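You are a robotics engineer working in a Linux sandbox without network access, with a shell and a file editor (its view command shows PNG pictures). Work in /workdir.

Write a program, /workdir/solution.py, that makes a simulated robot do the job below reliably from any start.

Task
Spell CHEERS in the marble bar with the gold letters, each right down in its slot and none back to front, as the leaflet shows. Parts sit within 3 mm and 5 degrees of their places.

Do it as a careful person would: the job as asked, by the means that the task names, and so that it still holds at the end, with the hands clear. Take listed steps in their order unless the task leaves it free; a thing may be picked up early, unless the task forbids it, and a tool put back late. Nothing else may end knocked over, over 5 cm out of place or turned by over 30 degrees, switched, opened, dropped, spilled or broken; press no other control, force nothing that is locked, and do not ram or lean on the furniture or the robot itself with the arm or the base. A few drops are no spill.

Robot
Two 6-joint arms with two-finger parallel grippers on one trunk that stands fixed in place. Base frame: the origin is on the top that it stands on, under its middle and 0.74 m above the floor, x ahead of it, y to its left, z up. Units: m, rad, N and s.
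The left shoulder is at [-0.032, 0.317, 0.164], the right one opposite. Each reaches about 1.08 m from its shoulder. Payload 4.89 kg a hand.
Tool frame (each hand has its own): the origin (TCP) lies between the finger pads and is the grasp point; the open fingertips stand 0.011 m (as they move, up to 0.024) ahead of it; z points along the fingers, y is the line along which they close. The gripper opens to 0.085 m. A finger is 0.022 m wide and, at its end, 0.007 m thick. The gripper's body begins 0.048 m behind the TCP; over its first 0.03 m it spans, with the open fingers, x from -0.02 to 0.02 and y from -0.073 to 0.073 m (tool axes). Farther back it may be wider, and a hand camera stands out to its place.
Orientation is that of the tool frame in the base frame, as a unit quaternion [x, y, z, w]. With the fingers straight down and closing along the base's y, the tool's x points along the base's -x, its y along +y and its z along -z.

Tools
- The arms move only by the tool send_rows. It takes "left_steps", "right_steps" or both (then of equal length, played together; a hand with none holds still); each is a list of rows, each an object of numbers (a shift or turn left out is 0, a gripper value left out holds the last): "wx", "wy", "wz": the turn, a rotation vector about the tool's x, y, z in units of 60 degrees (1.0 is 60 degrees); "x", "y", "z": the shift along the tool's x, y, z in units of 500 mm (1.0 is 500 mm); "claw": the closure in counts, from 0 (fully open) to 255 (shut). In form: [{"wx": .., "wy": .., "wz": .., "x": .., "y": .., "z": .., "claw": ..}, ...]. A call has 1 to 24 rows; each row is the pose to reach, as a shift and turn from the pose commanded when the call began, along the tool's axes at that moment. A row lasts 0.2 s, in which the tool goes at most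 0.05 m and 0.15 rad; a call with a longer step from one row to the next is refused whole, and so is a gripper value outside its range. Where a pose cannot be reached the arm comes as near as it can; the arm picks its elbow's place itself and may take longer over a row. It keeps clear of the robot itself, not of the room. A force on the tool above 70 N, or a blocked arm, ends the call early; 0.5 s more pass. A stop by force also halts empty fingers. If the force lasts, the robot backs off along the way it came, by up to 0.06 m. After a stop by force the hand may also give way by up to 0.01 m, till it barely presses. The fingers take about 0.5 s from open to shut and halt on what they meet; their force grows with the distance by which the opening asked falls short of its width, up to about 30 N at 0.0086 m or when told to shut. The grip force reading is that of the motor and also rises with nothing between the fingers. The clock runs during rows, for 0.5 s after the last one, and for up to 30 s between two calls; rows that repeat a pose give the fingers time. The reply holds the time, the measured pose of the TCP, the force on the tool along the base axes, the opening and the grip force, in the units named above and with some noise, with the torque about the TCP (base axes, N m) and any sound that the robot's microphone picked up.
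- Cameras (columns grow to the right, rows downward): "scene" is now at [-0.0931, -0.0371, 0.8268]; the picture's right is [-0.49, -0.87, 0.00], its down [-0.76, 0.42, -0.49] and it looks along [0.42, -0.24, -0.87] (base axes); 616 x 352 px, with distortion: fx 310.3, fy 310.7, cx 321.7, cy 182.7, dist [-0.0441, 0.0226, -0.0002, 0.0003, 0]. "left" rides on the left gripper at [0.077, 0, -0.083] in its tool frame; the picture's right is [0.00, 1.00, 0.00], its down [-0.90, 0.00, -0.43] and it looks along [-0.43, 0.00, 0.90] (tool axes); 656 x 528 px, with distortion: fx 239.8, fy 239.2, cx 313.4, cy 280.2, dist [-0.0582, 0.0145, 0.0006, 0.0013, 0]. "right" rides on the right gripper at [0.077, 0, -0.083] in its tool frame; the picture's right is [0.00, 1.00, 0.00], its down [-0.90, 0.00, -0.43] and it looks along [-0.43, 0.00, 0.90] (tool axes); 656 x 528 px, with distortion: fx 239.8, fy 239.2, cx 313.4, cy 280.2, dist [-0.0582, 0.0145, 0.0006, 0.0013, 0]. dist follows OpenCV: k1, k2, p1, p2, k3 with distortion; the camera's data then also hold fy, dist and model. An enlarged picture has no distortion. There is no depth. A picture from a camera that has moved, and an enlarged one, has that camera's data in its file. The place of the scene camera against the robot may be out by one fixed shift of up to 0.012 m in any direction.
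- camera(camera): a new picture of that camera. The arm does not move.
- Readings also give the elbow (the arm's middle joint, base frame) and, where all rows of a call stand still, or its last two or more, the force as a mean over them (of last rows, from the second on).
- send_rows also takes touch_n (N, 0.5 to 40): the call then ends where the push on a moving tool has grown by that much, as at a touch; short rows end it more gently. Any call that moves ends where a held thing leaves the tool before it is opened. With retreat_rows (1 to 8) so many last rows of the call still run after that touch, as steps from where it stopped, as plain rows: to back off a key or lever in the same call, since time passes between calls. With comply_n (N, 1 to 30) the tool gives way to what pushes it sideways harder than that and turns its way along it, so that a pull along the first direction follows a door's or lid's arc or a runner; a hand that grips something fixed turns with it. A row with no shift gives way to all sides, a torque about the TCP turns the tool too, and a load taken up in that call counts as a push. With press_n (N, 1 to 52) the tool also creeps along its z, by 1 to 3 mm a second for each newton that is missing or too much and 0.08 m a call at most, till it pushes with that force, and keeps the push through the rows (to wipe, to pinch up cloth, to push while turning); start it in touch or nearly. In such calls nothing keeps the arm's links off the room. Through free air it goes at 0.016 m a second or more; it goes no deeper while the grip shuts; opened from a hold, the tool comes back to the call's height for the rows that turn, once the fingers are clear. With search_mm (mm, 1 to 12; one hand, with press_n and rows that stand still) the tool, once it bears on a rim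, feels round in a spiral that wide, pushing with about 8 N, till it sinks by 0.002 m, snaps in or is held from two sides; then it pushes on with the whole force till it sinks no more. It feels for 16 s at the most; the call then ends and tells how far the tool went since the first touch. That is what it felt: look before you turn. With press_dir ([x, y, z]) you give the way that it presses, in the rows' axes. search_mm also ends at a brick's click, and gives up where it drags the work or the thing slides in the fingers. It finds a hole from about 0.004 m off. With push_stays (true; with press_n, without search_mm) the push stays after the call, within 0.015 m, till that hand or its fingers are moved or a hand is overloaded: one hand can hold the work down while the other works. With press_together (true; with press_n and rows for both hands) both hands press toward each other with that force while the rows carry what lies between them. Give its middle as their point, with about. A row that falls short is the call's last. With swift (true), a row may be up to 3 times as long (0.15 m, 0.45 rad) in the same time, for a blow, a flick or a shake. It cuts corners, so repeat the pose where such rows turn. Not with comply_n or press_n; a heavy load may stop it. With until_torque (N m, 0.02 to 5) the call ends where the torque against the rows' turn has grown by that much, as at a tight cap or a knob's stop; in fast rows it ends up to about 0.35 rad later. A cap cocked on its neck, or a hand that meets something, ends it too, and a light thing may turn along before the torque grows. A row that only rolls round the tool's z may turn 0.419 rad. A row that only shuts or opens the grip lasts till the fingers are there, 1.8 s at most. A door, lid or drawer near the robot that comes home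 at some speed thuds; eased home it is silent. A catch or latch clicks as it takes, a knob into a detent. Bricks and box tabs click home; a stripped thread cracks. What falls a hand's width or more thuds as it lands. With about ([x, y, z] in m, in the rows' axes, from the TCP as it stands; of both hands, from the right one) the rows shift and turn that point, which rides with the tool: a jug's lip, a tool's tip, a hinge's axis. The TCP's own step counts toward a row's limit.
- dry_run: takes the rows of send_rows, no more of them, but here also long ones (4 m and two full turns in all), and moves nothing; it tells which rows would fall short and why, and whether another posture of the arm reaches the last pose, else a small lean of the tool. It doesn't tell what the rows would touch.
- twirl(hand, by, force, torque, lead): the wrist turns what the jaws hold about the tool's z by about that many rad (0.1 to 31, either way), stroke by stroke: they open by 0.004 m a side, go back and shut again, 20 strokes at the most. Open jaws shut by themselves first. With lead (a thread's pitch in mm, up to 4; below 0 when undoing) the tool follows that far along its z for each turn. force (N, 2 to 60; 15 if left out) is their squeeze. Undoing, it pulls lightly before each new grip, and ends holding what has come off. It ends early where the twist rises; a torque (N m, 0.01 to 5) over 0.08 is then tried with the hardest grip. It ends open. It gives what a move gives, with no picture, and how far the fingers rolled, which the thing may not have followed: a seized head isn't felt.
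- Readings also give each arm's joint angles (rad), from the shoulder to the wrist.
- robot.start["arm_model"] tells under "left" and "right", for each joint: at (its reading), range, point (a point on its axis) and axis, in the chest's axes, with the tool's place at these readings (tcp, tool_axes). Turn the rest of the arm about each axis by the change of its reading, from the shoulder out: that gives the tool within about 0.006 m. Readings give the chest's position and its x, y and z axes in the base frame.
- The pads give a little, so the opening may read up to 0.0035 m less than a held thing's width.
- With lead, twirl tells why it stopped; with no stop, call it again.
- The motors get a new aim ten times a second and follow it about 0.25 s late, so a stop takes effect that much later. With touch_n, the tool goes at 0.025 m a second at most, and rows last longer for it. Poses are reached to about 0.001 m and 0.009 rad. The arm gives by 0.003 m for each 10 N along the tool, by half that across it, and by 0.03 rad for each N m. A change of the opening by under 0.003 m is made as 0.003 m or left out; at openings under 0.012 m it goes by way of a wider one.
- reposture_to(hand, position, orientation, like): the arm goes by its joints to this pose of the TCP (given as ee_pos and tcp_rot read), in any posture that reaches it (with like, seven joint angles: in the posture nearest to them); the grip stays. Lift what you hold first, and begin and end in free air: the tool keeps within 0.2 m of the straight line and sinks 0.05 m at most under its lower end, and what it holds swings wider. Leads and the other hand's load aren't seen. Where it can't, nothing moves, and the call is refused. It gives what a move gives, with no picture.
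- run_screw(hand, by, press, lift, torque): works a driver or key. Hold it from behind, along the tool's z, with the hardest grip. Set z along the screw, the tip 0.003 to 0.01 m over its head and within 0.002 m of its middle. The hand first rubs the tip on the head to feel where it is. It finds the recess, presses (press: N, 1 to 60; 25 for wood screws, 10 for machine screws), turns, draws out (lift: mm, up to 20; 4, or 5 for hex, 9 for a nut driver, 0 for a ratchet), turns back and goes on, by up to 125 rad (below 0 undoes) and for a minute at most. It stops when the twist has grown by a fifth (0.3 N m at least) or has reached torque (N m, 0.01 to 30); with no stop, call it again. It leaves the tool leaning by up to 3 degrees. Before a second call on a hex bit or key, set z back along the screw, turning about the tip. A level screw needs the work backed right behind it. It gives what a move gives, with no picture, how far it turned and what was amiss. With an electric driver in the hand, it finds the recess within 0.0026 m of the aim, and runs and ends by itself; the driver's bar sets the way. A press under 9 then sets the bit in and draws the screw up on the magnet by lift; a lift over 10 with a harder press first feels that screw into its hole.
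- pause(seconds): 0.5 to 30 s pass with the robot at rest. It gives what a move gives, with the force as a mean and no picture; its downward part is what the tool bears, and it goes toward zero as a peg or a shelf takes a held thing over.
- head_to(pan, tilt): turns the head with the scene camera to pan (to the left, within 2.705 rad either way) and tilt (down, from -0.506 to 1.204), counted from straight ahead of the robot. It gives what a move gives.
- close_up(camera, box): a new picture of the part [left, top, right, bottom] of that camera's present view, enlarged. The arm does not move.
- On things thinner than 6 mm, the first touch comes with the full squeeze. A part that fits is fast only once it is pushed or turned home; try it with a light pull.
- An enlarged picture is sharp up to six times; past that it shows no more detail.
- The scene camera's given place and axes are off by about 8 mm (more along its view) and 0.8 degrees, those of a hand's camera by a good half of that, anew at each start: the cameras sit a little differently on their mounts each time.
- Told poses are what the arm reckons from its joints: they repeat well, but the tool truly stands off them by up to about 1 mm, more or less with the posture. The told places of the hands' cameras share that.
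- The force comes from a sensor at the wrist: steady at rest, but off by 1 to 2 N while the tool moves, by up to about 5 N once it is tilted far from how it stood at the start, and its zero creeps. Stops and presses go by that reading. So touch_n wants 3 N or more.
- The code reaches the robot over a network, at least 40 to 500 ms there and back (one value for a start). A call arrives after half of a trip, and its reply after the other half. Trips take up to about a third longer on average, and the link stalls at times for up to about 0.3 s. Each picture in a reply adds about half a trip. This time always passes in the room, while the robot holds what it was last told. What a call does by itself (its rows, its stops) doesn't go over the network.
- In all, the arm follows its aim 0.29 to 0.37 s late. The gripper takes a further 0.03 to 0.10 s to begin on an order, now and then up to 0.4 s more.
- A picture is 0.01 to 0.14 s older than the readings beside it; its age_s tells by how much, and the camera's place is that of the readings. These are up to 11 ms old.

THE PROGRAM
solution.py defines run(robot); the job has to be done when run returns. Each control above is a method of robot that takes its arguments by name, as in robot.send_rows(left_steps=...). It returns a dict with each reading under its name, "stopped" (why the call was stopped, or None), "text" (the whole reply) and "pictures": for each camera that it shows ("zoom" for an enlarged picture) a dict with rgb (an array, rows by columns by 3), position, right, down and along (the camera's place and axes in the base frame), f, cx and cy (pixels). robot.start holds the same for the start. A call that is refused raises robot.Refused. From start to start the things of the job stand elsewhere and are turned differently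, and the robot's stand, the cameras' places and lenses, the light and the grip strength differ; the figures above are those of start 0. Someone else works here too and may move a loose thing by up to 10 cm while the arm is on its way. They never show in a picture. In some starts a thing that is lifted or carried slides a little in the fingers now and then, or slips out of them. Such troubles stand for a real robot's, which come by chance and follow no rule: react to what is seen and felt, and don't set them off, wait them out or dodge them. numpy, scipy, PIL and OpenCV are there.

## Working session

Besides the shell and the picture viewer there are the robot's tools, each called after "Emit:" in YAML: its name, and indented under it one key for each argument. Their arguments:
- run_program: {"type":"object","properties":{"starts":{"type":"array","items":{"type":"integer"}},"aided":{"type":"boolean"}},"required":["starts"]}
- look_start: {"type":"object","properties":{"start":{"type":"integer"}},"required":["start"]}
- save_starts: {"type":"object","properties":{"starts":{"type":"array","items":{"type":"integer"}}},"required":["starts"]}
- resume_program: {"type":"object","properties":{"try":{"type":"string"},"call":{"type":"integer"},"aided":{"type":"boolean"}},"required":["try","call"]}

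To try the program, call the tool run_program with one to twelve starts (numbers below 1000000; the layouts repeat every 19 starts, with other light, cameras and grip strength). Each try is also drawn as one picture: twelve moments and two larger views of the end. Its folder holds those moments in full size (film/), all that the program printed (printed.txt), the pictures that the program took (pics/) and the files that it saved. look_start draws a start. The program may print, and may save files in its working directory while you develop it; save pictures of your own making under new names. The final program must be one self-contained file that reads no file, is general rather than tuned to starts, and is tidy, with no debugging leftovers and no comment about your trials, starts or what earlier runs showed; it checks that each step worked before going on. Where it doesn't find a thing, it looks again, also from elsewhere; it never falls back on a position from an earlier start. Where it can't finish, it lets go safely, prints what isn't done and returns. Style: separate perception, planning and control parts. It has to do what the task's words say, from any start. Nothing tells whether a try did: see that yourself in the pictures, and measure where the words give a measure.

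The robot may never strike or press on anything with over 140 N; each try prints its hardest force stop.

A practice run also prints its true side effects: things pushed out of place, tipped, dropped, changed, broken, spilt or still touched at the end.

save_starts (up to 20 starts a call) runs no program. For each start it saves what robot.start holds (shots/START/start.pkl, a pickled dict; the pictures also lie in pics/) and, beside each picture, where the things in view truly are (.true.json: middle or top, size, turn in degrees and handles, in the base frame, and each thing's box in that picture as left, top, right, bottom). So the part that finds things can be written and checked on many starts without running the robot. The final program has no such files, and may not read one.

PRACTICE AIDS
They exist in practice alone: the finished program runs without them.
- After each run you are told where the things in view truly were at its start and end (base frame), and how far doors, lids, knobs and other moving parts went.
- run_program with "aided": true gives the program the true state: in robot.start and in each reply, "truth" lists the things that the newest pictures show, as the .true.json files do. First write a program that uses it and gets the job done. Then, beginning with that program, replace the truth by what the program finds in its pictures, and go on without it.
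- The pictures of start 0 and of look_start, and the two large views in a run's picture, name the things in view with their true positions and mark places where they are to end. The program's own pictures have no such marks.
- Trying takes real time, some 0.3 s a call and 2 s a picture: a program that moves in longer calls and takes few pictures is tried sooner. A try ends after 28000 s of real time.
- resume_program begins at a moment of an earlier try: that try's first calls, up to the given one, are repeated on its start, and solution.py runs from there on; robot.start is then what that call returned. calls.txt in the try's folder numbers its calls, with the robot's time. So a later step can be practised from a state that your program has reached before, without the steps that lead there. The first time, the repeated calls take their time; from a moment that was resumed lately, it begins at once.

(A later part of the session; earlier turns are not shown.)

```bash
cd /workdir && cat parts/00_head.py parts/10_shapes.py
```

```text
"""Spell CHEERS in the marble bar with the gold letters.

The file has five parts: geometry, the shapes of the things, perception,
planning and control.  Lengths are in metres, angles in radians, and a pose
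is a 4 x 4 matrix in the base frame unless its name says otherwise.
"""
import collections
import contextlib
import functools
import itertools

import cv2
import numpy as np
from scipy import ndimage
from scipy.optimize import least_squares
from scipy.spatial.distance import cdist
from scipy.spatial.transform import Rotation

WORD = "CHEERS"


class Trouble(Exception):
    """A step did not work; the text says why."""


@contextlib.contextmanager
def reported():
    """Say what went wrong in a block, and go on after it: whatever it was, the hands must still be got clear."""
    try:
        yield
    except Exception as trouble:
        print(f"Trouble: {trouble}.")


# ======================================================================
# Geometry
# ======================================================================

UP = np.array([0.0, 0.0, 1.0])


def pose(rotation=None, position=(0, 0, 0)):
    matrix = np.eye(4)
    if rotation is not None:
        matrix[:3, :3] = rotation
    matrix[:3, 3] = position
    return matrix


def turn(vector):
    return cv2.Rodrigues(np.asarray(vector, float))[0]


def rot_x(angle):
    return turn([angle, 0, 0])


def rot_y(angle):
    return turn([0, angle, 0])


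def rot_z(angle):
    return turn([0, 0, angle])


def shift(x=0.0, y=0.0, z=0.0):
    return pose(None, (x, y, z))


def nudge(six):
    """The pose made of a shift (three numbers) and a rotation vector (three more)."""
    return pose(turn(six[3:6]), six[:3])


def inverse(matrix):
    return pose(matrix[:3, :3].T, -matrix[:3, :3].T @ matrix[:3, 3])


def apply(matrix, points):
    return np.asarray(points, float) @ matrix[:3, :3].T + matrix[:3, 3]


def unit(vector):
    return np.asarray(vector, float) / np.linalg.norm(vector)


def heading(matrix):
    return np.arctan2(matrix[1, 0], matrix[0, 0])


def wrap(angle):
    return (angle + np.pi) % (2 * np.pi) - np.pi


def rotation_between(first, second):
    return Rotation.from_matrix(first[:3, :3].T @ second[:3, :3]).as_rotvec()


def gap(first, second):
    """Distance and angle between two poses."""
    return (np.linalg.norm(first[:3, 3] - second[:3, 3]),
            np.linalg.norm(rotation_between(first, second)))


def at_height(matrix, height):
    return shift(z=height - matrix[2, 3]) @ matrix


def box_points(low, high, spacing):
    sides = [np.linspace(a, b, int(np.ceil((b - a) / spacing)) + 1) for a, b in zip(low, high)]
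    return np.stack(np.meshgrid(*sides, indexing="ij"), axis=-1).reshape(-1, 3)


def steps_between(start, end, length, angle):
    """Evenly spaced poses after start, up to end."""
    vector = rotation_between(start, end)
    travel = end[:3, 3] - start[:3, 3]
    count = int(np.ceil(max(np.linalg.norm(travel) / length, np.linalg.norm(vector) / angle, 1e-6)))
    return [pose(start[:3, :3] @ turn(vector * k / count), start[:3, 3] + travel * k / count)
            for k in range(1, count + 1)]


def steps_along(start, waypoints, length, angle):
    steps = []
    for waypoint in waypoints:
        steps += steps_between(steps[-1] if steps else start, waypoint, length, angle)
    return steps


# ======================================================================
# Shapes of the things
# ======================================================================
# A letter's frame has its origin under the middle of the foot, x in the
# reading direction and z up.  The bar's frame has its origin in the middle
# of its top, x in the reading direction and z up.

THICKNESS = 0.014
STROKE = 0.012
LETTER_HEIGHT = 0.079
FOOT_HALF, FOOT_HEIGHT = 0.028, 0.007
TAB_HALF, TAB_LENGTH, TAB_CHAMFER = 0.012, 0.018, 0.002

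BAR_SIZE = np.array([0.41, 0.07, 0.028])
SLOT_SIZE = np.array([0.025, 0.015])
SLOT_PITCH, SLOT_BEVEL = 0.066, 0.001
SLOT_PLACES = (np.arange(len(WORD)) - (len(WORD) - 1) / 2) * SLOT_PITCH

RACK_HEIGHT, RACK_WIDTH = 0.024, 0.05


def arc(x, z, half_width, half_height, start, end):
    angles = np.radians(np.linspace(start, end, 40))
    return list(zip(x + half_width * np.cos(angles), z + half_height * np.sin(angles)))


STEM = [(-0.02, 0.005), (-0.02, 0.079)]
GLYPHS = {  # The middle lines of the strokes.  O and T are the set's spare letters.
    "C": [arc(0.002, 0.042, 0.022, 0.031, 45, 315)],
    "H": [STEM, [(0.02, 0.005), (0.02, 0.079)], [(-0.02, 0.042), (0.02, 0.042)]],
    "E": [STEM, [(-0.02, 0.011), (0.024, 0.011)], [(-0.02, 0.042), (0.016, 0.042)],
          [(-0.02, 0.073), (0.024, 0.073)]],
    "R": [STEM, [(-0.02, 0.073)] + arc(0.002, 0.056, 0.017, 0.017, 90, -90) + [(-0.02, 0.039)],
          [(0.0, 0.039), (0.0195, 0.005)]],
    "S": [arc(0, 0.0575, 0.019, 0.0155, 20, 270) + arc(0, 0.0265, 0.02, 0.0155, 90, -160)[1:]],
    "O": [arc(0, 0.042, 0.02, 0.031, 0, 370)],
    "T": [[(0, 0.005), (0, 0.079)], [(-0.025, 0.073), (0.025, 0.073)]],
}


class Shape:
    """A letter's body: its glyph, foot and tab, drawn out to the thickness."""

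    GRID = 0.0001
    CORNER = np.array([-0.06, -0.05])

    def __init__(self, name):
        self.name = name
        drawing = self._draw(GLYPHS[name])
        contours = cv2.findContours(drawing, cv2.RETR_LIST, cv2.CHAIN_APPROX_NONE)[0]
        self.rings = [cv2.approxPolyDP(contour, 1.5, True)[:, 0] * self.GRID + self.CORNER
                      for contour in contours if len(contour) > 50]
        self.field = self.GRID * (cv2.distanceTransform(1 - drawing, cv2.DIST_L2, 5)
                                  - cv2.distanceTransform(drawing, cv2.DIST_L2, 5))
        self.symmetric = (drawing[:, 1:] != drawing[:, :0:-1]).sum() < 0.02 * drawing.sum()
        # The outline's corners on the front and on the back, and which corner follows which.
        self.corners = np.array([np.insert(np.vstack(self.rings), 1, y, axis=1)
                                 for y in (-THICKNESS / 2, THICKNESS / 2)])
        self.ring_ends = np.cumsum([len(ring) for ring in self.rings])
        self.following = np.concatenate([np.roll(np.arange(end - len(ring), end), -1)
                                         for ring, end in zip(self.rings, self.ring_ends)])
        self.edge_points, self.edge_directions = self._edges()
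        self.skin = self.edge_points[::5]
        core = box_points((-FOOT_HALF, 0, -TAB_LENGTH), (FOOT_HALF, 0, LETTER_HEIGHT), 0.005)
        self.core = core[self.distance(core) < -0.001]

    def _draw(self, strokes):
        drawing = np.zeros((1600, 1200), np.uint8)
        side = [(TAB_HALF - TAB_CHAMFER, -TAB_LENGTH), (TAB_HALF, TAB_CHAMFER - TAB_LENGTH),
                (TAB_HALF, 0), (FOOT_HALF, 0), (FOOT_HALF, FOOT_HEIGHT)]
        patches = [np.array(side + [(-x, z) for x, z in side[::-1]])]
        for line in map(np.array, strokes):
            along = np.diff(line, axis=0)
            along /= np.linalg.norm(along, axis=1)[:, None]
            along = np.vstack([along[:1], along]) + np.vstack([along, along[-1:]])
            across = along[:, ::-1] * [1, -1] / np.linalg.norm(along, axis=1)[:, None] * STROKE / 2
            patches += [np.vstack([(line + across)[k:k + 2], (line - across)[k:k + 2][::-1]])
                        for k in range(len(line) - 1)]
        for patch in patches:
            cv2.fillPoly(drawing, [np.rint((patch - self.CORNER) / self.GRID).astype(np.int32)], 1)
        return drawing

    def _edges(self):
        """Points along every edge of the body, and the edge's direction at each."""
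        points, directions = [], []
        for ring in self.rings:
            for start, end in zip(ring, np.roll(ring, -1, axis=0)):
                count = max(1, round(np.linalg.norm(end - start) / 0.002))
                (dx, dz) = unit(end - start)
                for x, z in start + np.outer((np.arange(count) + 0.5) / count, end - start):
                    points += [(x, y, z) for y in (-THICKNESS / 2, THICKNESS / 2)]
                    directions += [(dx, 0, dz)] * 2
                points += [(start[0], y, start[1]) for y in np.linspace(-0.3, 0.3, 4) * THICKNESS]
                directions += [(0, 1, 0)] * 4
        return np.array(points), np.array(directions, float)

    def distance(self, points):
        """How far points, given in the letter's frame, are outside its body."""
        cell = (points[:, ::2] - self.CORNER) / self.GRID
        inside = np.clip(cell, 0, np.array(self.field.shape[::-1]) - 1).astype(int)
        flat = self.field[inside[:, 1], inside[:, 0]] + np.abs(cell - inside).max(axis=1) * self.GRID
        return np.maximum(flat, np.abs(points[:, 1]) - THICKNESS / 2)


SHAPES = {name: Shape(name) for name in GLYPHS}


class Letter:
    """One of the gold letters, and where it was last seen."""

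    def __init__(self, shape, place):
        self.shape = shape
        self.pose = place
        self.handled = False  # Whether a hand has gone for it, so that it may have moved.

    @property
    def middle(self):
        return apply(self.pose, (0, 0, 0.035))


def floor_under(place):
    """The height below which a letter at rest is hidden: an upright one may have its tab in a socket."""
    return place[2, 3] if place[2, 2] > 0.9 else -1.0


def slot_pose(bar, index):
    return bar @ shift(x=SLOT_PLACES[index])


def free_slots(spelt):
    return [index for index in range(len(WORD)) if index not in spelt]
```

```bash
cd /workdir && cat parts/20_perception.py
```

```text
# ======================================================================
# Perception
# ======================================================================

class Camera:
    """What has been learnt about one hand's camera."""

    def __init__(self, picture):
        pixels = picture["rgb"].reshape(-1, 3).astype(np.float32)
        pixels = pixels[(pixels.mean(axis=1) > 70) & (pixels.max(axis=1) < 240)]
        self.cast = np.median(pixels / pixels.mean(axis=1)[:, None], axis=0)
        self.mount_error = np.eye(4)
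        self.calibrated = False


class View:
    """A picture, the place from which it was taken, and its colours."""

    def __init__(self, picture, camera):
        self.camera = camera
        left, _, right = np.linalg.svd(np.column_stack([picture[key] for key in ("right", "down", "along")]))
        self.told_pose = pose(left @ right, picture["position"])
        self.focal = np.array([picture["f"], picture.get("fy", picture["f"])], float)
        self.centre = np.array([picture["cx"], picture["cy"]], float)
        self.distortion = np.array(picture.get("dist", np.zeros(5)), float)
        self.size = np.array(picture["rgb"].shape[1::-1])

        colours = cv2.GaussianBlur(picture["rgb"].astype(np.float32), (0, 0), 0.6) / camera.cast
        red, green, blue = cv2.split(colours)
        self.grey = colours.mean(axis=2)
        self.yellow = green - blue
        self.saturation = self.yellow / (green + blue + 20)
        hue = self.yellow / np.maximum(red - blue, 1)
        self.gold = np.clip((hue - 0.56) / 0.06, 0, 1) * np.clip((self.saturation - 0.22) / 0.1, 0, 1)
        sheen = np.clip((hue - 0.55) / 0.04, 0, 1) * np.clip((self.saturation - 0.03) / 0.03, 0, 1)
        other = (1 - np.maximum(self.gold, sheen)) * np.clip((self.grey - 35) / 25, 0, 1)
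        # +1 speaks for a letter and -1 against; pale sheen says little, and black like the fingers nothing.
        self.evidence = np.maximum(self.gold, 0.4 * sheen) - other

    @property
    def pose(self):
        return self.told_pose @ self.camera.mount_error

    def scale_at(self, point):
        """Pixels to the metre."""
        return self.focal[0] / np.linalg.norm(self.pose[:3, 3] - point)

    def project(self, points, place=None):
        local = apply(inverse(self.pose if place is None else place), points)
        x, y = np.moveaxis(local[..., :2] / np.maximum(local[..., 2:], 0.01), -1, 0)
        k1, k2, p1, p2, _ = self.distortion
        square = x * x + y * y
        gain = 1 + square * (k1 + square * k2)
        bent = np.stack([x * gain + 2 * p1 * x * y + p2 * (square + 2 * x * x),
                         y * gain + 2 * p2 * x * y + p1 * (square + 2 * y * y)], axis=-1)
        return np.clip(bent * self.focal + self.centre, -3000, 3000)

    def rays(self, pixels):
        lens = np.array([[self.focal[0], 0, self.centre[0]], [0, self.focal[1], self.centre[1]], [0, 0, 1]])
        flat = cv2.undistortPoints(np.asarray(pixels, float).reshape(-1, 1, 2), lens, self.distortion)[:, 0]
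        rays = np.insert(flat, 2, 1, axis=1) @ self.pose[:3, :3].T
        return rays / np.linalg.norm(rays, axis=1)[:, None]

    def onto_level(self, pixels, height):
        """Where the rays through these pixels meet a level plane."""
        rays = self.rays(pixels)
        return self.pose[:3, 3] + rays * (height - self.pose[2, 3]) / np.minimum(rays[:, 2:], -0.01)

    def discount(self, balls, radius):
        """Let nothing speak against a letter where balls round these points may hide it."""
        grid = np.stack(np.meshgrid(np.arange(2, self.size[0], 4), np.arange(2, self.size[1], 4)), axis=-1)
        offsets = balls - self.pose[:3, 3]
        hidden = self.rays(grid) @ offsets.T > np.sqrt(np.maximum((offsets ** 2).sum(axis=1) - radius ** 2, 0))
        hidden = cv2.resize(hidden.any(axis=1).reshape(grid.shape[:2]).astype(np.uint8), tuple(map(int, self.size)))
        self.evidence = np.where(hidden, self.gold, self.evidence)

    def blank_out(self, letters):
        """Let the gold of these letters say nothing about any other."""
        known = np.zeros(self.evidence.shape, np.uint8)
        for letter in letters:
            mask, (left, top) = silhouette(self, letter.shape, letter.pose, floor_under(letter.pose))
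            known[top:top + mask.shape[0], left:left + mask.shape[1]] |= mask
        self.evidence[(cv2.dilate(known, np.ones((7, 7), np.uint8)) > 0) & (self.evidence > 0)] = 0
        return self

    def edge_normals(self, points, directions):
        """The pixels of points on edges, and the unit normals of those edges in the picture."""
        pixels = self.project(points)
        normals = (self.project(points + 1e-4 * directions) - pixels)[:, ::-1] * [1, -1]
        return pixels, normals / (np.linalg.norm(normals, axis=1)[:, None] + 1e-12)


def sample(image, pixels, outside=np.nan):
    """The image's values at an array (rows, columns, 2) of pixels."""
    return cv2.remap(image, pixels.astype(np.float32), None, cv2.INTER_LINEAR, borderValue=outside)


def steepest_rise(image, pixels, normals, reach):
    """The places near the pixels where the image rises most along the normals, and by how much."""
    offsets = np.arange(-reach - 2, reach + 2.01, 0.25)
    profiles = sample(image, pixels[:, None] + offsets[:, None] * normals[:, None])
    rises = np.nan_to_num(profiles[:, 8:] - profiles[:, :-8])
    offsets = offsets[4:-4]
    strength = rises.max(axis=1)
    near_peak = np.abs(offsets - offsets[rises.argmax(axis=1), None]) < 2
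    weights = np.clip(rises - strength[:, None] / 2, 1e-9, None) * near_peak
    return pixels + normals * (weights @ offsets / weights.sum(axis=1))[:, None], strength


# ---------------------------------------------------------------- the bar

def slot_marks(view):
    """The black oblongs of a slot's size in pale surroundings: their middles and headings."""
    around = cv2.morphologyEx(view.grey, cv2.MORPH_CLOSE, np.ones((41, 41), np.uint8))
    dark = ((view.grey < 0.4 * around) & (around > 80)).astype(np.uint8)
    marks = []
    for contour in cv2.findContours(dark, cv2.RETR_LIST, cv2.CHAIN_APPROX_NONE)[0]:
        if len(contour) < 12:
            continue
        outline = view.onto_level(contour, BAR_SIZE[2])[:, :2].astype(np.float32)
        middle, (length, width), angle = cv2.minAreaRect(outline)
        if length < width:
            length, width, angle = width, length, angle + 90
        if not (0.017 < length < 0.031 and 0.008 < width < 0.02):
            continue
        place = pose(rot_z(np.radians(angle)), (*middle, BAR_SIZE[2]))
        ring = view.project(apply(place, [[(x, y, 0) for x in (-0.015, 0, 0.015) for y in (-0.014, 0.014)]]))
        if np.median(sample(view.saturation, ring)) < 0.1 and np.median(sample(view.grey, ring)) > 80:
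            marks.append((place[:3, 3], np.radians(angle)))
    return marks


def bar_guesses(views, free):
    """Rough poses of the bar that put a mark on each of its free slots, the likeliest first."""
    marks = [mark for view in views for mark in slot_marks(view)]
    middles = np.array([middle for middle, _ in marks])
    span = SLOT_PLACES[free[-1]] - SLOT_PLACES[free[0]]
    shares = (SLOT_PLACES[free] - SLOT_PLACES[free[0]]) / (span or 1)
    guesses = []
    for (first, angle), (last, _) in itertools.product(marks, marks) if span else zip(marks, marks):
        if span:
            angle = np.arctan2(last[1] - first[1], last[0] - first[0])
        if np.sin(angle) > 0 and not span:
            angle -= np.pi
        stretch = abs(np.linalg.norm(last - first) - span)
        error = cdist(first + np.outer(shares, last - first), middles).min(axis=1).max()
        # The word reads from the robot's left to its right.
        if np.sin(angle) <= 0 and error < 0.01 and stretch < 0.008 + 0.08 * span:
            bar = pose(rot_z(angle), (first + last) / 2) @ shift(x=-SLOT_PLACES[free[0]] - span / 2)
            guesses.append((error + stretch / 2, bar))
    return [bar for _, bar in sorted(guesses, key=lambda guess: guess[0])]


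def slot_rims(free):
    """Points round these slots in the bar's frame, and the rim's direction at each."""
    points, directions = [], []
    for index, side in itertools.product(free, (-1, 1)):
        for share in np.linspace(-0.33, 0.33, 5):
            points += [(SLOT_PLACES[index] + share * SLOT_SIZE[0], side * SLOT_SIZE[1] / 2, -SLOT_BEVEL),
                       (SLOT_PLACES[index] + side * SLOT_SIZE[0] / 2, share * SLOT_SIZE[1], -SLOT_BEVEL)]
            directions += [(side, 0, 0), (0, -side, 0)]
    return np.array(points), np.array(directions, float)


def rim_sightings(view, bar, free, reach):
    """The pixels at which the rims of these slots are seen, their outward normals, and which of them are clear.

    Without a reach in pixels, each rim is simply laid on the nearest black mark.
    """
    points, directions = slot_rims(free)
    pixels, normals = view.edge_normals(apply(bar, points), directions @ bar[:3, :3].T)
    if reach is None:
        marks = np.array([middle for middle, _ in slot_marks(view)] + [-UP])
        slots = np.repeat([slot_pose(bar, index)[:3, 3] for index in free], len(points) // len(free), axis=0)
        nearest = marks[cdist(slots, marks).argmin(axis=1)]
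        return (pixels + view.project(nearest) - view.project(slots), normals,
                np.linalg.norm(nearest - slots, axis=1) < 0.45 * SLOT_PITCH)
    found, strength = steepest_rise(view.grey, pixels, normals, reach * max(1, view.scale_at(bar[:3, 3]) / 1500))
    inside = sample(view.grey, (found - 2.5 * normals)[None])[0]
    covered = sample(view.gold, (found + 2.5 * normals)[None])[0] > 0.5
    return found, normals, (strength > 30) & (inside < strength) & ~covered


def fit_bar(views, bar, free, calibrate=False):
    """Fit the bar to the rims of its free slots; with calibrate, the camera's mount too.

    Returns the bar's pose and, for each free slot, the share of its rim that fits.
    """
    camera = views[0].camera
    points, _ = slot_rims(free)
    count = 10 if calibrate else 4
    spread = np.array([0.02, 0.02, 0.05, 0.5] + [0.004] * 3 + [0.008] * 3)[:count]

    def placed(values):
        return bar @ pose(rot_z(values[2]), (values[0], values[1], 0))

    def misses(values, sightings):
        error = nudge(values[4:]) if calibrate else camera.mount_error
        rim = apply(placed(values), points)
        return np.array([((view.project(rim, view.told_pose @ error) - found) * normals).sum(axis=1) + values[3]
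                         for view, (found, normals, _) in zip(views, sightings)])

    def residuals(values, sightings, noise):
        used = np.array([clear for _, _, clear in sightings])
        return np.r_[misses(values, sightings)[used] / noise, values / spread]

    # The values: the bar's shift and turn, how much smaller than life a slot looks, and the mount's error.
    values = np.r_[np.zeros(4), camera.mount_error[:3, 3], rotation_between(np.eye(4), camera.mount_error)][:count]
    for reach in (None, 4, 2, 2) if calibrate else (7, 4, 2, 2):
        sightings = [rim_sightings(view, placed(values), free, reach) for view in views]
        noise, loss = (0.3, "cauchy") if reach else (2.0, "soft_l1")
        values = least_squares(residuals, values, args=(sightings, noise), loss=loss, x_scale="jac").x
        if calibrate:
            camera.mount_error = nudge(values[4:])
    good = (np.abs(misses(values, sightings)) < 1) & np.array([clear for _, _, clear in sightings])
    return placed(values), dict(zip(free, good.reshape(len(views), len(free), -1).mean(axis=2).max(axis=0)))


def find_bar(views, spelt):
    """The bar's pose, if the views show its free slots and the letters that sit in the others.

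    The slots give a new camera its first, rough calibration.
    """
    free = free_slots(spelt)
    for guess in bar_guesses(views, free)[:40 if spelt else 8]:
        camera = views[0].camera
        mount_error = camera.mount_error
        bar, seen = fit_bar(views, guess, free, calibrate=not camera.calibrated)
        gold = sum(overlap(views, letter.shape, slot_pose(bar, index), BAR_SIZE[2])[0]
                   for index, letter in spelt.items())
        if np.mean(list(seen.values())) > 0.5 and (gold > 0 or not spelt):
            return bar
        camera.mount_error = mount_error
    return None


# ------------------------------------------------------------ the letters

def silhouette(view, shape, place, floor, scale=1):
    """A mask of what the letter shows above the floor, and the pixel of the mask's corner."""
    corners = apply(place, shape.corners)
    corners[..., 2] = np.maximum(corners[..., 2], floor)
    pixels = view.project(corners)
    low = np.clip(pixels.min(axis=(0, 1)) - 3, 0, view.size - 1).astype(int)
    high = np.clip(pixels.max(axis=(0, 1)) + 4, 1, view.size).astype(int)
    mask = np.zeros((high - low)[::-1] * scale, np.uint8)
    front, back = np.rint((pixels - low) * scale * 16).astype(np.int32)
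    for face in (front, back):
        cv2.fillPoly(mask, np.split(face, shape.ring_ends[:-1]), 1, shift=4)
    for wall in np.stack([front, front[shape.following], back[shape.following], back], axis=1):
        cv2.fillConvexPoly(mask, wall, 1, shift=4)
    return mask, low


def overlap(views, shape, place, floor=-1.0):
    """The evidence for the letter at this place: in all, and as a share of the most it could be."""
    total = area = 0.0
    for view in views:
        mask, (left, top) = silhouette(view, shape, place, floor)
        values = view.evidence[top:top + mask.shape[0], left:left + mask.shape[1]][mask > 0]
        total += values.sum()
        area += np.abs(values).sum()
    return total, total / max(area, 30.0)


def outline_sightings(view, shape, place, floor, reach):
    """Points of the letter's silhouette, where gold ends near each, and the outward normals."""
    points = apply(place, shape.edge_points)
    pixels, normals = view.edge_normals(points, shape.edge_directions @ place[:3, :3].T)
    mask, low = silhouette(view, shape, place, floor, scale=3)
    ahead, behind = sample(mask, np.stack([pixels + 0.7 * normals - low, pixels - 0.7 * normals - low]) * 3, 0)
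    normals *= np.where(behind, 1, -1)[:, None]
    found, strength = steepest_rise(view.yellow, pixels, -normals, reach)
    inside, outside = sample(view.evidence, np.stack([found - 2 * normals, found + 2.5 * normals]), 0)
    clear = (ahead != behind) & (points[:, 2] > floor - 0.001) & (strength > 8) & (inside > 0.2) & (outside < 0.45)
    return shape.edge_points[clear], found[clear], normals[clear]


def fit_letter(views, shape, guess, spread, floor=-1.0, reaches=(0.005, 0.003, 0.0015, 0.001)):
    """Fit the letter's silhouette to the gold in the views.

    spread says how far off the guess may be: along and round the letter's three axes.
    """
    spread = np.asarray(spread, float)
    scales = [view.scale_at(apply(guess, (0, 0, 0.04))) for view in views]

    def placed(values):
        return guess @ shift(z=0.04) @ nudge(values[:6] * spread) @ shift(z=-0.04)

    def residuals(values, sightings):
        place = placed(values)
        misses = [(((view.project(apply(place, points)) - found) * normals).sum(axis=1) / scale + values[6] * 2e-4)
                  / (0.0002 + 0.2 / scale) for view, scale, (points, found, normals) in zip(views, scales, sightings)]
        return np.concatenate(misses + [values] * 2)

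    values = np.zeros(7)  # The last one is how much wider than life gold looks.
    for reach in reaches:
        sightings = [outline_sightings(view, shape, placed(values), floor, max(2, reach * scale))
                     for view, scale in zip(views, scales)]
        values = least_squares(residuals, values, args=(sightings,), loss="soft_l1", max_nfev=12).x
    return placed(values)


STANDING = (0.004, 0.004, 0.0001, 0.005, 0.005, 0.03)
SEATED = (0.002, 0.00005, 0.004, 0.001, 0.05, 0.001)
LOOSE = (0.004, 0.004, 0.004, 0.1, 0.1, 0.1)
LYING = (0.002, 1e-6, 0.002, 1e-5, 0.03, 1e-5)
SEEN_EDGE_ON = (0.0007, 0.003, 0.0003, 0.005, 0.003, 0.01)


def recognise(views, place, spread):
    """The letter that stands near this place, facing either way, and how sure that is (0 to 1)."""
    floor = place[2, 3]
    trials = []
    for shape, facing in itertools.product(SHAPES.values(), (0, np.pi)):
        if facing and shape.symmetric:
            continue
        starts = [place @ pose(rot_z(facing), (x, 0, 0)) for x in np.linspace(-0.006, 0.006, 7)]
        scores = [overlap(views, shape, start, floor)[0] for start in starts]
        trials.append((max(scores), shape, starts[np.argmax(scores)]))
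    fits = []
    for _, shape, start in sorted(trials, key=lambda trial: -trial[0])[:4]:
        fitted = fit_letter(views, shape, start, spread, floor)
        fits.append((*overlap(views, shape, fitted, floor), Letter(shape, fitted)))
    (total, share, letter), (runner_up, _, _) = sorted(fits, key=lambda fit: -fit[0])[:2]
    return letter, share, 1 - runner_up / max(total, 1.0)


def gold_in_all(views, points):
    """For an array (rows, columns, 3) of points: do at least two views show gold, and none deny it?"""
    evidence = np.array([sample(view.evidence, view.project(points), 0) for view in views])
    return ((evidence > 0.5).sum(axis=0) >= 2) & (evidence.min(axis=0) > -0.5)


def find_row(views):
    """The row of standing letters: the pose of its middle on the rack, and its length."""
    x, y = np.meshgrid(np.arange(0.0, 0.7, 0.002), np.arange(-0.9, 0.9, 0.002))
    upright = np.logical_and.reduce([gold_in_all(views, np.stack([x, y, np.full_like(x, RACK_HEIGHT + z)], axis=-1))
                                     for z in (FOOT_HEIGHT, LETTER_HEIGHT - STROKE / 2)])
    spots = np.column_stack([x[upright], y[upright]]).astype(np.float32)
    if len(spots) < 200:
        return None
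    dx, dy, x, y = cv2.fitLine(spots, cv2.DIST_WELSCH, 0.004, 1e-4, 1e-3).ravel()
    row = pose(rot_z(np.arctan2(dy, dx) + (np.pi if dy > 0 else 0)), (x, y, RACK_HEIGHT))
    along, across, _ = apply(inverse(row), np.insert(spots, 2, 0, axis=1)).T
    first, last = np.percentile(along[np.abs(across) < 0.01], (0.3, 99.7))
    return row @ shift(x=(first + last) / 2), last - first


def letter_places(views, row, length):
    """The places along the row where a gold foot stands on the rack, with a gap at either end."""
    along = np.arange(-length / 2 - 0.1, length / 2 + 0.1, 0.002)
    foot = np.linspace(-FOOT_HALF, FOOT_HALF, 29)
    gaps = np.outer((-1, 1), FOOT_HALF + np.linspace(0.002, 0.014, 7)).ravel()

    def mean_evidence(offsets):
        x = along[:, None] + offsets
        points = apply(row, np.stack([x, np.full_like(x, -THICKNESS / 2), np.full_like(x, FOOT_HEIGHT)], axis=-1))
        evidence = np.array([sample(view.evidence, view.project(points), 0) for view in views])
        return (evidence.sum(axis=0) / np.maximum(np.abs(evidence).sum(axis=0), 0.5)).mean(axis=1)

    gold = mean_evidence(foot)
    score = np.where(gold > 0.3, gold - mean_evidence(gaps), 0)
    places = []
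    while score.max() > 0.5:
        places.append(along[score.argmax()])
        score[np.abs(along - places[-1]) < 2 * FOOT_HALF] = 0
    return [row @ shift(x=x) for x in sorted(places)]


def find_in_hand(views, shape, tool, expected, floor):
    """The held letter's pose in the tool's frame, which may have slid along the pads, and its share of evidence."""
    closing = np.abs(expected[1, :3])
    give = 1.0 if len(views) > 1 else 0.1
    spread = np.r_[0.004 * (1 - closing) + 0.001 * give * closing, 0.08 * closing + 0.004 * give]

    def fitted(start):
        place = fit_letter(views, shape, start, spread, floor)
        return (*overlap(views, shape, place, floor), place)

    slides = [tool @ pose(rot_y(angle), offset) @ expected for angle in np.radians(np.arange(-48, 49, 6))
              for offset in box_points((-0.024, 0, -0.016), (0.024, 0, 0.04), 0.004)]
    best = np.argsort(-core_evidence(views, shape, np.array(slides)))[:40]
    starts = sorted((slides[k] for k in best), key=lambda start: -overlap(views, shape, start, floor)[0])
    _, share, place = max(map(fitted, [tool @ expected] + starts[:2]), key=lambda fit: fit[0])
    return inverse(tool) @ place, share


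def core_evidence(views, shape, places):
    """For an array of poses, the mean evidence at points inside the letter: a quick, rough overlap."""
    points = np.einsum("nij,kj->nki", places[:, :3, :3], shape.core) + places[:, None, :3, 3]
    return np.mean([sample(view.evidence, view.project(points), 0) for view in views], axis=(0, 2))


def gold_lumps(views, near):
    """The middles of the places round a point where the views agree on gold, the biggest first."""
    x, y, z = np.meshgrid(np.arange(-0.2, 0.2, 0.004) + near[0], np.arange(-0.3, 0.3, 0.004) + near[1],
                          np.arange(0.005, 0.13, 0.004), indexing="ij")
    points = np.stack([x, y, z], axis=-1)
    gold = gold_in_all(views, points.reshape(len(x), -1, 3)).reshape(x.shape)
    labels, count = ndimage.label(ndimage.binary_dilation(gold, iterations=2))
    lumps = [points[gold & (labels == label)] for label in range(1, count + 1)]
    return [lump.mean(axis=0) for lump in sorted(lumps, key=len, reverse=True) if len(lump) > 80]


def find_loose(views, shape, middle):
    """The pose of a letter that lies, leans or stands anyhow with its middle near a point, and how well it fits."""
    angles = list(itertools.product(range(0, 360, 18), range(-90, 91, 18), range(0, 360, 15)))
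    turns = Rotation.from_euler("xyz", angles, degrees=True).as_matrix()
    places = np.array([pose(rotation, middle - rotation @ shape.core.mean(axis=0)) for rotation in turns])
    for reach, kept in ((0, 1200), (0.008, 200), (0.004, 60), (0.002, 60)):
        moved = np.array([shift(*offset) @ places for offset in box_points((-reach,) * 3, (reach,) * 3, reach or 1)])
        scores = np.array([core_evidence(views, shape, batch) for batch in moved])
        order = np.argsort(-scores.max(axis=0))[:kept]
        places = moved[scores.argmax(axis=0)[order], order]
    starts = []
    for place in sorted(places, key=lambda place: -overlap(views, shape, place, floor_under(place))[0]):
        if len(starts) < 8 and all(gap(place, start)[1] > 0.45 for start in starts):
            starts.append(place)
    fits = [fit_letter(views, shape, start, LOOSE, floor_under(start), (0.006, 0.004, 0.003, 0.002, 0.001))
            for start in starts]
    place = max(fits, key=lambda place: overlap(views, shape, place, floor_under(place))[0])
    evidence = core_evidence(views, shape, place[None])[0]
    if abs(place[2, 1]) > 0.96 and apply(place, (0, 0, 0.03))[2] < (RACK_HEIGHT + THICKNESS / 2) / 2:
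        # Too low to be propped on anything: it lies flat on the table.
        reading = np.sign(place[2, 1]) * np.cross(UP, place[:3, 2])
        flat = rot_z(np.arctan2(reading[1], reading[0])) @ rot_x(np.sign(place[2, 1]) * np.pi / 2)
        place = fit_letter(views, shape, pose(flat, (*place[:2, 3], THICKNESS / 2)), LYING)
    return place, evidence
```

```bash
cd /workdir && sed -n 1,330p parts/30_planning.py
```

```text
# ======================================================================
# Planning
# ======================================================================

DOWN = np.diag([-1.0, 1.0, -1.0])
CAMERA_MOUNT = np.array([0.077, 0.0, -0.083])  # In the tool's frame, as is the wrist.
WRIST = np.array([0.0, 0.0, -0.242])
WIDEST = 0.085
HEADROOM = 0.28        # Nothing on the table is taller.
BASE_RADIUS = 0.095    # What the hands leave free round an arm's base,
TRUNK_RADIUS = 0.065   # and round the foot of the trunk.
LIMB_RADIUS = 0.06
JOINT_MARGIN = 0.11
LANE = 0.165           # The wanted distance between the bar's slots and the rack's letters.
APPROACH = 0.065       # How far short of a grip the hand stops to look.

Grip = collections.namedtuple("Grip", "pose width opening")  # The pose is the tool's, in the thing's frame.


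class Chain:
    """An arm's kinematics, from the robot's own description of it."""

    def __init__(self, model, chest, parking):
        self.used = [k for k, axis in enumerate(model["axis"]) if np.any(axis)]
        self.axes = np.array([unit(chest[:3, :3] @ model["axis"][k]) for k in self.used])
        self.points = apply(chest, np.array(model["point"])[self.used])
        self.rest = np.array(model["at"])[self.used]
        self.limits = np.array(model["range"])[self.used]
        left, _, right = np.linalg.svd(np.array(model["tool_axes"]).T)
        self.tool = chest @ pose(left @ right, model["tcp"])
        self.base = self.points[0] * [1, 1, 0]
        self.parked = Posture(self, self.facing(parking), self.forward(self.facing(parking))[0], WIDEST)

    def forward(self, joints):
        """The tool's pose, and each joint's point and axis."""
        carried, points, axes = np.eye(4), [], []
        for point, axis, angle in zip(self.points, self.axes, joints - self.rest):
            points.append(apply(carried, point))
            axes.append(carried[:3, :3] @ axis)
            rotation = turn(axis * angle)
            carried = carried @ pose(rotation, point - rotation @ point)
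        return carried @ self.tool, np.array(points), np.array(axes)

    def solve(self, goal, near=None):
        """The joint angles for a pose, next to given ones or else with the elbow up; None if out of reach."""
        joints = self._seed(goal) if near is None else near.copy()
        for _ in range(25):
            tool, points, axes = self.forward(joints)
            error = np.r_[goal[:3, 3] - tool[:3, 3], tool[:3, :3] @ rotation_between(tool, goal)]
            if np.abs(error).max() < 2e-4:
                if near is None:
                    joints[-1] = wrap(joints[-1])
                return joints if self._leeway(joints, tool) > (0.03 if near is None else 0) else None
            jacobian = np.hstack([np.cross(axes, tool[:3, 3] - points), axes])
            step = np.linalg.solve(jacobian @ jacobian.T + 1e-5 * np.eye(6), jacobian @ error)
            joints += step / max(1, np.abs(step).max() / 0.4)
        return None

    def _leeway(self, joints, tool):
        """Roughly the angle that is left before a joint nears its end, or the posture a singular one."""
        ends = np.minimum(joints - self.limits[:, 0], self.limits[:, 1] - joints).min() - JOINT_MARGIN
        return min(ends, joints[4] - 0.27, np.linalg.norm((apply(tool, WRIST) - self.base)[:2]) / 0.155 - 1)

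    def _seed(self, goal):
        joints = self.facing(0.0)
        wrist, wanted = (apply(place, WRIST) - self.base for place in (self.forward(joints)[0], goal))
        aside = np.arcsin(np.clip(wrist[1] / np.hypot(*wanted[:2]), -0.9, 0.9))
        joints = self.facing(np.arctan2(wanted[1], wanted[0]) - aside)
        across = self.forward(joints)[0][:3, :3].T @ goal[:3, :3]
        roll = np.arctan2(across[1, 0] - across[0, 1], across[0, 0] + across[1, 1])
        joints[-1] += roll * np.sign(self.axes[-1] @ self.tool[:3, 2])
        return joints

    def facing(self, azimuth):
        """A folded posture with the fingers down, well above the table, that faces this way."""
        return np.array([azimuth * self.axes[0, 2], -0.2, 1.6, 1.4, np.pi / 2, 0.0])

    def limbs(self, joints):
        """The middles of balls that fill the arm: from the shoulder to the wrist."""
        tool, points, _ = self.forward(joints)
        aside = points[1] - points[0]
        corners = np.vstack([points[0] + 0.4 * aside, points[0] + 1.15 * aside, points[1], points[2] + aside,
                             points[2:5], apply(tool, [WRIST, (0, 0, -0.17)])])
        return np.vstack([np.linspace(start, end, count + 1)[1:] for start, end, count
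                          in zip(corners, corners[1:], (3, 1, 9, 3, 9, 3, 3, 2))])

    def column(self):
        """The middles of balls that fill the arm's base."""
        return self.base + np.outer(np.linspace(0, 0.19, 6), UP)


def fingertip(opening):
    """How far the fingertips stand ahead of the TCP."""
    return 0.024 - 0.013 * (max(opening - 0.01, 0) / 0.075) ** 2


@functools.lru_cache(maxsize=64)
def hand_points(opening):
    """Points that fill the gripper and its camera, in the tool's frame."""
    tip, inner = fingertip(opening), opening / 2
    finger = np.vstack([box_points((-0.011, inner, tip - 0.006), (0.011, inner + 0.007, tip), 0.006),
                        box_points((-0.011, inner, tip - 0.042), (0.011, inner + 0.012, tip - 0.008), 0.007),
                        box_points((-0.0135, inner, tip - 0.06), (0.0135, inner + 0.031, tip - 0.042), 0.01),
                        box_points((-0.0195, 0.03, -0.092), (0.0195, 0.068, -0.052), 0.014)])
    return np.vstack([finger, finger * [1, -1, 1],
                      box_points((-0.02, -0.03, -0.075), (0.02, 0.03, -0.05), 0.014),
                      box_points((-0.04, -0.036, -0.13), (0.04, 0.036, -0.075), 0.02),
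                      box_points((-0.054, -0.019, -0.122), (-0.04, 0.019, -0.082), 0.014),
                      box_points((0.045, -0.02, -0.118), (0.097, 0.02, -0.081), 0.014)])


class Posture:
    """The space that an arm takes up: the middles of balls along its limbs, and points in its hand."""

    def __init__(self, chain, joints, tool, opening):
        self.chain, self.tool = chain, tool
        self.limbs = chain.limbs(joints)
        self.hand = apply(tool, hand_points(round(opening, 3)))


def block(frame, low, high):
    """A box as its six bounding planes."""
    normals = np.vstack([frame[:3, :3].T, -frame[:3, :3].T])
    return np.column_stack([normals, -normals @ frame[:3, 3] - np.r_[high, np.negative(low)]])


def letter_blocks(place):
    half = THICKNESS / 2
    return [block(place, (-FOOT_HALF, -half, 0), (FOOT_HALF, half, LETTER_HEIGHT)),
            block(place, (-TAB_HALF, -half, -TAB_LENGTH), (TAB_HALF, half, 0))]


def block_distance(blocks, points):
    """How near the points come to the blocks; below zero inside."""
    planes = np.reshape(blocks, (-1, 6, 4)).transpose(1, 0, 2)
    beyond = planes[..., :3] @ points.T + planes[..., 3:]
    return (np.linalg.norm(np.maximum(beyond, 0), axis=0) + np.minimum(beyond.max(axis=0), 0)).min(initial=1.0)


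def base_distance(chains, points):
    """How near the points come to the arms' bases and the trunk's foot."""
    posts = [(chain.base, BASE_RADIUS, 0.26) for chain in chains] + [(np.zeros(3), TRUNK_RADIUS, 0.1)]
    return min(np.maximum(np.linalg.norm(points[:, :2] - middle[:2], axis=1) - radius, points[:, 2] - top).min()
               for middle, radius, top in posts)


class Scene:
    """What has been seen on the table."""

    def __init__(self, chains):
        self.chains = chains
        self.bar = None
        self.row, self.row_length = None, 0.0
        self.letters = []
        self.spelt = {}  # The letters that sit in the bar, by their slots.

    @property
    def free(self):
        return free_slots(self.spelt)

    def partner(self, chain):
        return self.chains[1 - self.chains.index(chain)]

    def others(self, letter):
        return [other for other in self.letters if other is not letter]

    def move_bar(self, bar):
        for letter in self.spelt.values():
            letter.pose = bar @ inverse(self.bar) @ letter.pose
        self.bar = bar

    def rack_block(self):
        half = np.array([self.row_length / 2 + 0.02, RACK_WIDTH / 2])
        return block(self.row, (*-half, -1), (*half, 0))

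    def bar_block(self):
        return block(self.bar, (*-BAR_SIZE[:2] / 2, -1), (*BAR_SIZE[:2] / 2, 0))

    def surroundings(self):
        """The hands go low only between the robot and the rack, or a letter behind it; the rest may be in use."""
        far, top = 2.0, HEADROOM - RACK_HEIGHT
        slope = self.row @ pose(rot_x(-0.34), (0, 0.04, 0))
        free = max([0] + [apply(inverse(slope) @ letter.pose, letter.shape.skin)[:, 1].max() + 0.015
                          for letter in self.letters])
        behind = block(self.row, (-far, 0, -1), (far, far, top))
        behind[4] = block(slope, (-far, free, -far), (far, far, far))[4]
        end = self.row_length / 2 + 0.165
        return [behind, block(self.row, (-far, 0.35, -1), (far, far, far)),
                block(self.row, (-far, -0.125, -1), (-end, far, 0.16 - RACK_HEIGHT))]

    def room(self, chain, other=None, without=None, with_bar=True):
        """The room for one arm, with the other in a given posture or else parked."""
        other = other or self.partner(chain).parked
        if self.row is None:
            return Room(chain, other, [], floor=HEADROOM)
        blocks = self.surroundings() + [self.rack_block()]
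        if not self.letters:
            half = np.array([self.row_length / 2, THICKNESS / 2])
            blocks.append(block(self.row, (*-half, 0), (*half, LETTER_HEIGHT)))
        if with_bar:
            blocks.append(self.bar_block())
        for letter in self.others(without):
            if with_bar or letter not in self.spelt.values():
                blocks += letter_blocks(letter.pose)
        return Room(chain, other, blocks)


class Room:
    """What one arm keeps off: blocks, a floor, its own body and the other arm."""

    def __init__(self, chain, other, blocks, floor=0.0):
        self.chain, self.other = chain, other
        self.blocks = np.array(blocks)
        self.floor = floor

    def clearance(self, tool, joints, opening, load=None):
        """The least distance of the hand, its load and the arm from the things; -1 if they meet the robot."""
        own, other = Posture(self.chain, joints, tool, opening), self.other
        points = own.hand if load is None else np.vstack([own.hand, apply(tool, load)])
        if (base_distance((own.chain, other.chain), points) < -0.005
                or cdist(own.limbs, other.limbs).min() < 2 * LIMB_RADIUS + 0.01
                or cdist(own.hand[::3], np.vstack([own.limbs[:13], other.limbs])).min() < LIMB_RADIUS + 0.027
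                or cdist(other.hand[::3], own.limbs).min() < LIMB_RADIUS + 0.027):
            return -1.0
        return min(block_distance(self.blocks, points), points[:, 2].min() - self.floor,
                   block_distance(self.blocks, own.limbs) - LIMB_RADIUS,
                   own.limbs[13:, 2].min() - LIMB_RADIUS - self.floor,
                   cdist(points[::3], other.hand[::3]).min() - 0.01)

    def fits_hand(self, tool, opening):
        """A quick first test that leaves out the arms."""
        hand = apply(tool, hand_points(opening)[::3])
        return base_distance((self.chain, self.other.chain), hand) > -0.005 and block_distance(self.blocks, hand) > 0

    def in_sight(self, tool, points):
        """Whether the robot's body leaves the hand's camera a free view of these points."""
        body = np.vstack([self.chain.limbs(self.chain.solve(tool))[:25], self.other.limbs,
                          self.chain.column(), self.other.chain.column()])
        lines = np.linspace(apply(tool, CAMERA_MOUNT)[None], points, 20).reshape(-1, 3)
        return cdist(lines, body).min() > LIMB_RADIUS + 0.012

    def allows(self, path, opening, margin, load=None, joints=None):
        """Whether the arm can follow a path of close poses and keep a margin all the way."""
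        for tool in path:
            joints = self.chain.solve(tool, joints)
            if joints is None or self.clearance(tool, joints, opening, load) < margin:
                return False
        return True


def routes(room, start, joints, goal, opening, load=None, detours=(), margin=0.015):
    """Lists of waypoints to the goal that keep clear of the room: by the given detours, then ever higher."""
    chain = room.chain
    goal_joints = chain.solve(goal)
    if goal_joints is None:
        return
    margin = min(margin, room.clearance(goal, goal_joints, opening, load))
    if margin < 0:
        return
    at_start = room.clearance(start, joints, opening, load)
    low, high = sorted((start[2, 3], goal[2, 3]))
    heights = (0, high, high + 0.03, high + 0.07, low + 0.06, low + 0.13, high + 0.13, high + 0.22)
    overs = [[at_height(end, max(height, end[2, 3])) for end in (start, goal)] for height in heights]
    for ends, arced in [*itertools.product(detours, [False]), *itertools.product(overs[:6], [False]),
                        *itertools.product(overs, [True]), *itertools.product(overs[6:], [False])]:
        first, last = chain.solve(ends[0], joints), chain.solve(ends[1], goal_joints)
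        if first is None or last is None:
            continue
        # The joints say which way round the hand turns.
        shares = np.linspace(0, 1, 2 + int(np.abs(last - first).max() / 0.4))[1:-1]
        sweep = [chain.forward(first + share * (last - first))[0] for share in shares]
        if not arced:
            for tool, share in zip(sweep, shares):
                tool[:3, 3] = ends[0][:3, 3] + share * (ends[1][:3, 3] - ends[0][:3, 3])
        # A hand that starts close to something may stay that close only while it leaves.
        leaving, onward = steps_between(start, ends[0], 0.02, 0.15), [*sweep, ends[1], goal]
        if (room.allows(leaving, opening, min(margin, at_start) - 0.001, load, joints)
                and room.allows(steps_along(ends[0], onward, 0.02, 0.15), opening,
                                max(min(margin, at_start) - 0.001, min(margin, 0.004) - 0.001), load, first)):
            yield [ends[0], *onward]


def lanes(row, start, goal):
    """Detours that carry a letter low along the near side of the rack, instead of over its letters.

    They leave that side early if they can, to keep away from what stands beyond the rack's end.
    """
    first, last = (apply(inverse(row), end[:3, 3])[0] for end in (start, goal))
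    sides = ((0.07, 0, 0), (0.05, 0, 0), (0.04, 0.005, 0.3), (0.03, 0.02, 0.3), (0.03, 0.02, 0.5))
    for share, (offset, rise, lean) in itertools.product((0.5, 0.7, 1), sides):
        height = start[2, 3] + rise - row[2, 3]
        yield [pose(turn(-lean * row[:3, 0]) @ end[:3, :3], apply(row, (along, -offset, height)))
               for end, along in ((start, first), (goal, first + share * (last - first)))]


def viewpoint(target, distance, yaw, lean=0.0, azimuth=0.0):
    """The tool's pose whose camera has the target straight ahead, with the fingers leaning towards an azimuth."""
    rotation = turn(-lean * rot_z(azimuth)[:, 1]) @ rot_z(yaw) @ DOWN
    return pose(rotation, target - rotation @ (CAMERA_MOUNT + distance * UP))


def face_viewpoints(place, distances):
    """Viewpoints on the front of what stands at a place, the squarest first, and then on its back."""
    target = apply(place, (0, 0, 0.04))
    normal = heading(place) + np.pi / 2
    sides = sorted(itertools.product(np.arange(-1.0, 1.1, 0.25), (0.65, 0.85, 1.05), (0, np.pi)),
                   key=lambda side: side[2] - np.cos(side[0]) * np.sin(min(side[1], 0.85)))
    for (swing, lean, back), roll, distance in itertools.product(sides, (0, 0.7, -0.7), distances):
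        azimuth = normal + swing + back
        yield viewpoint(target, distance, azimuth + roll, lean, azimuth)


def viewpoints_round(target):
    """Sets of viewpoints that look down on a point from different sides."""
    for azimuth, lean in ((0, 0), (-np.pi / 2, 0.55), (np.pi / 2, 0.55), (np.pi, 0.4), (0, 0.4)):
        yield [viewpoint(target, distance, yaw, lean, azimuth + swing)
               for swing in (0, 0.5, -0.5) for distance in (0.3, 0.38) for yaw in (0, 1.5, -1.5, 3)]


def face_grips(shape, leans=(0, 0.2, -0.2, 0.4, -0.4, 0.6, -0.6, 0.85, -0.85)):
    """Grips that pinch a letter's faces from its top, and leave its foot free."""
    pad = box_points((-0.011, 0, 0.034), (0.011, 0, 0.071), 0.002)
    x = max(np.linspace(-0.012, 0.012, 5),
            key=lambda x: (shape.distance(pad + (x, 0, 0)) < 0).mean() * (1 - abs(x) / 0.03))
    return [Grip(pose(rot_y(lean) @ rot_z(yaw) @ DOWN, (x, 0, 0.056)), THICKNESS, 0.036)
            for lean in leans for yaw in (np.pi, 0)]
```

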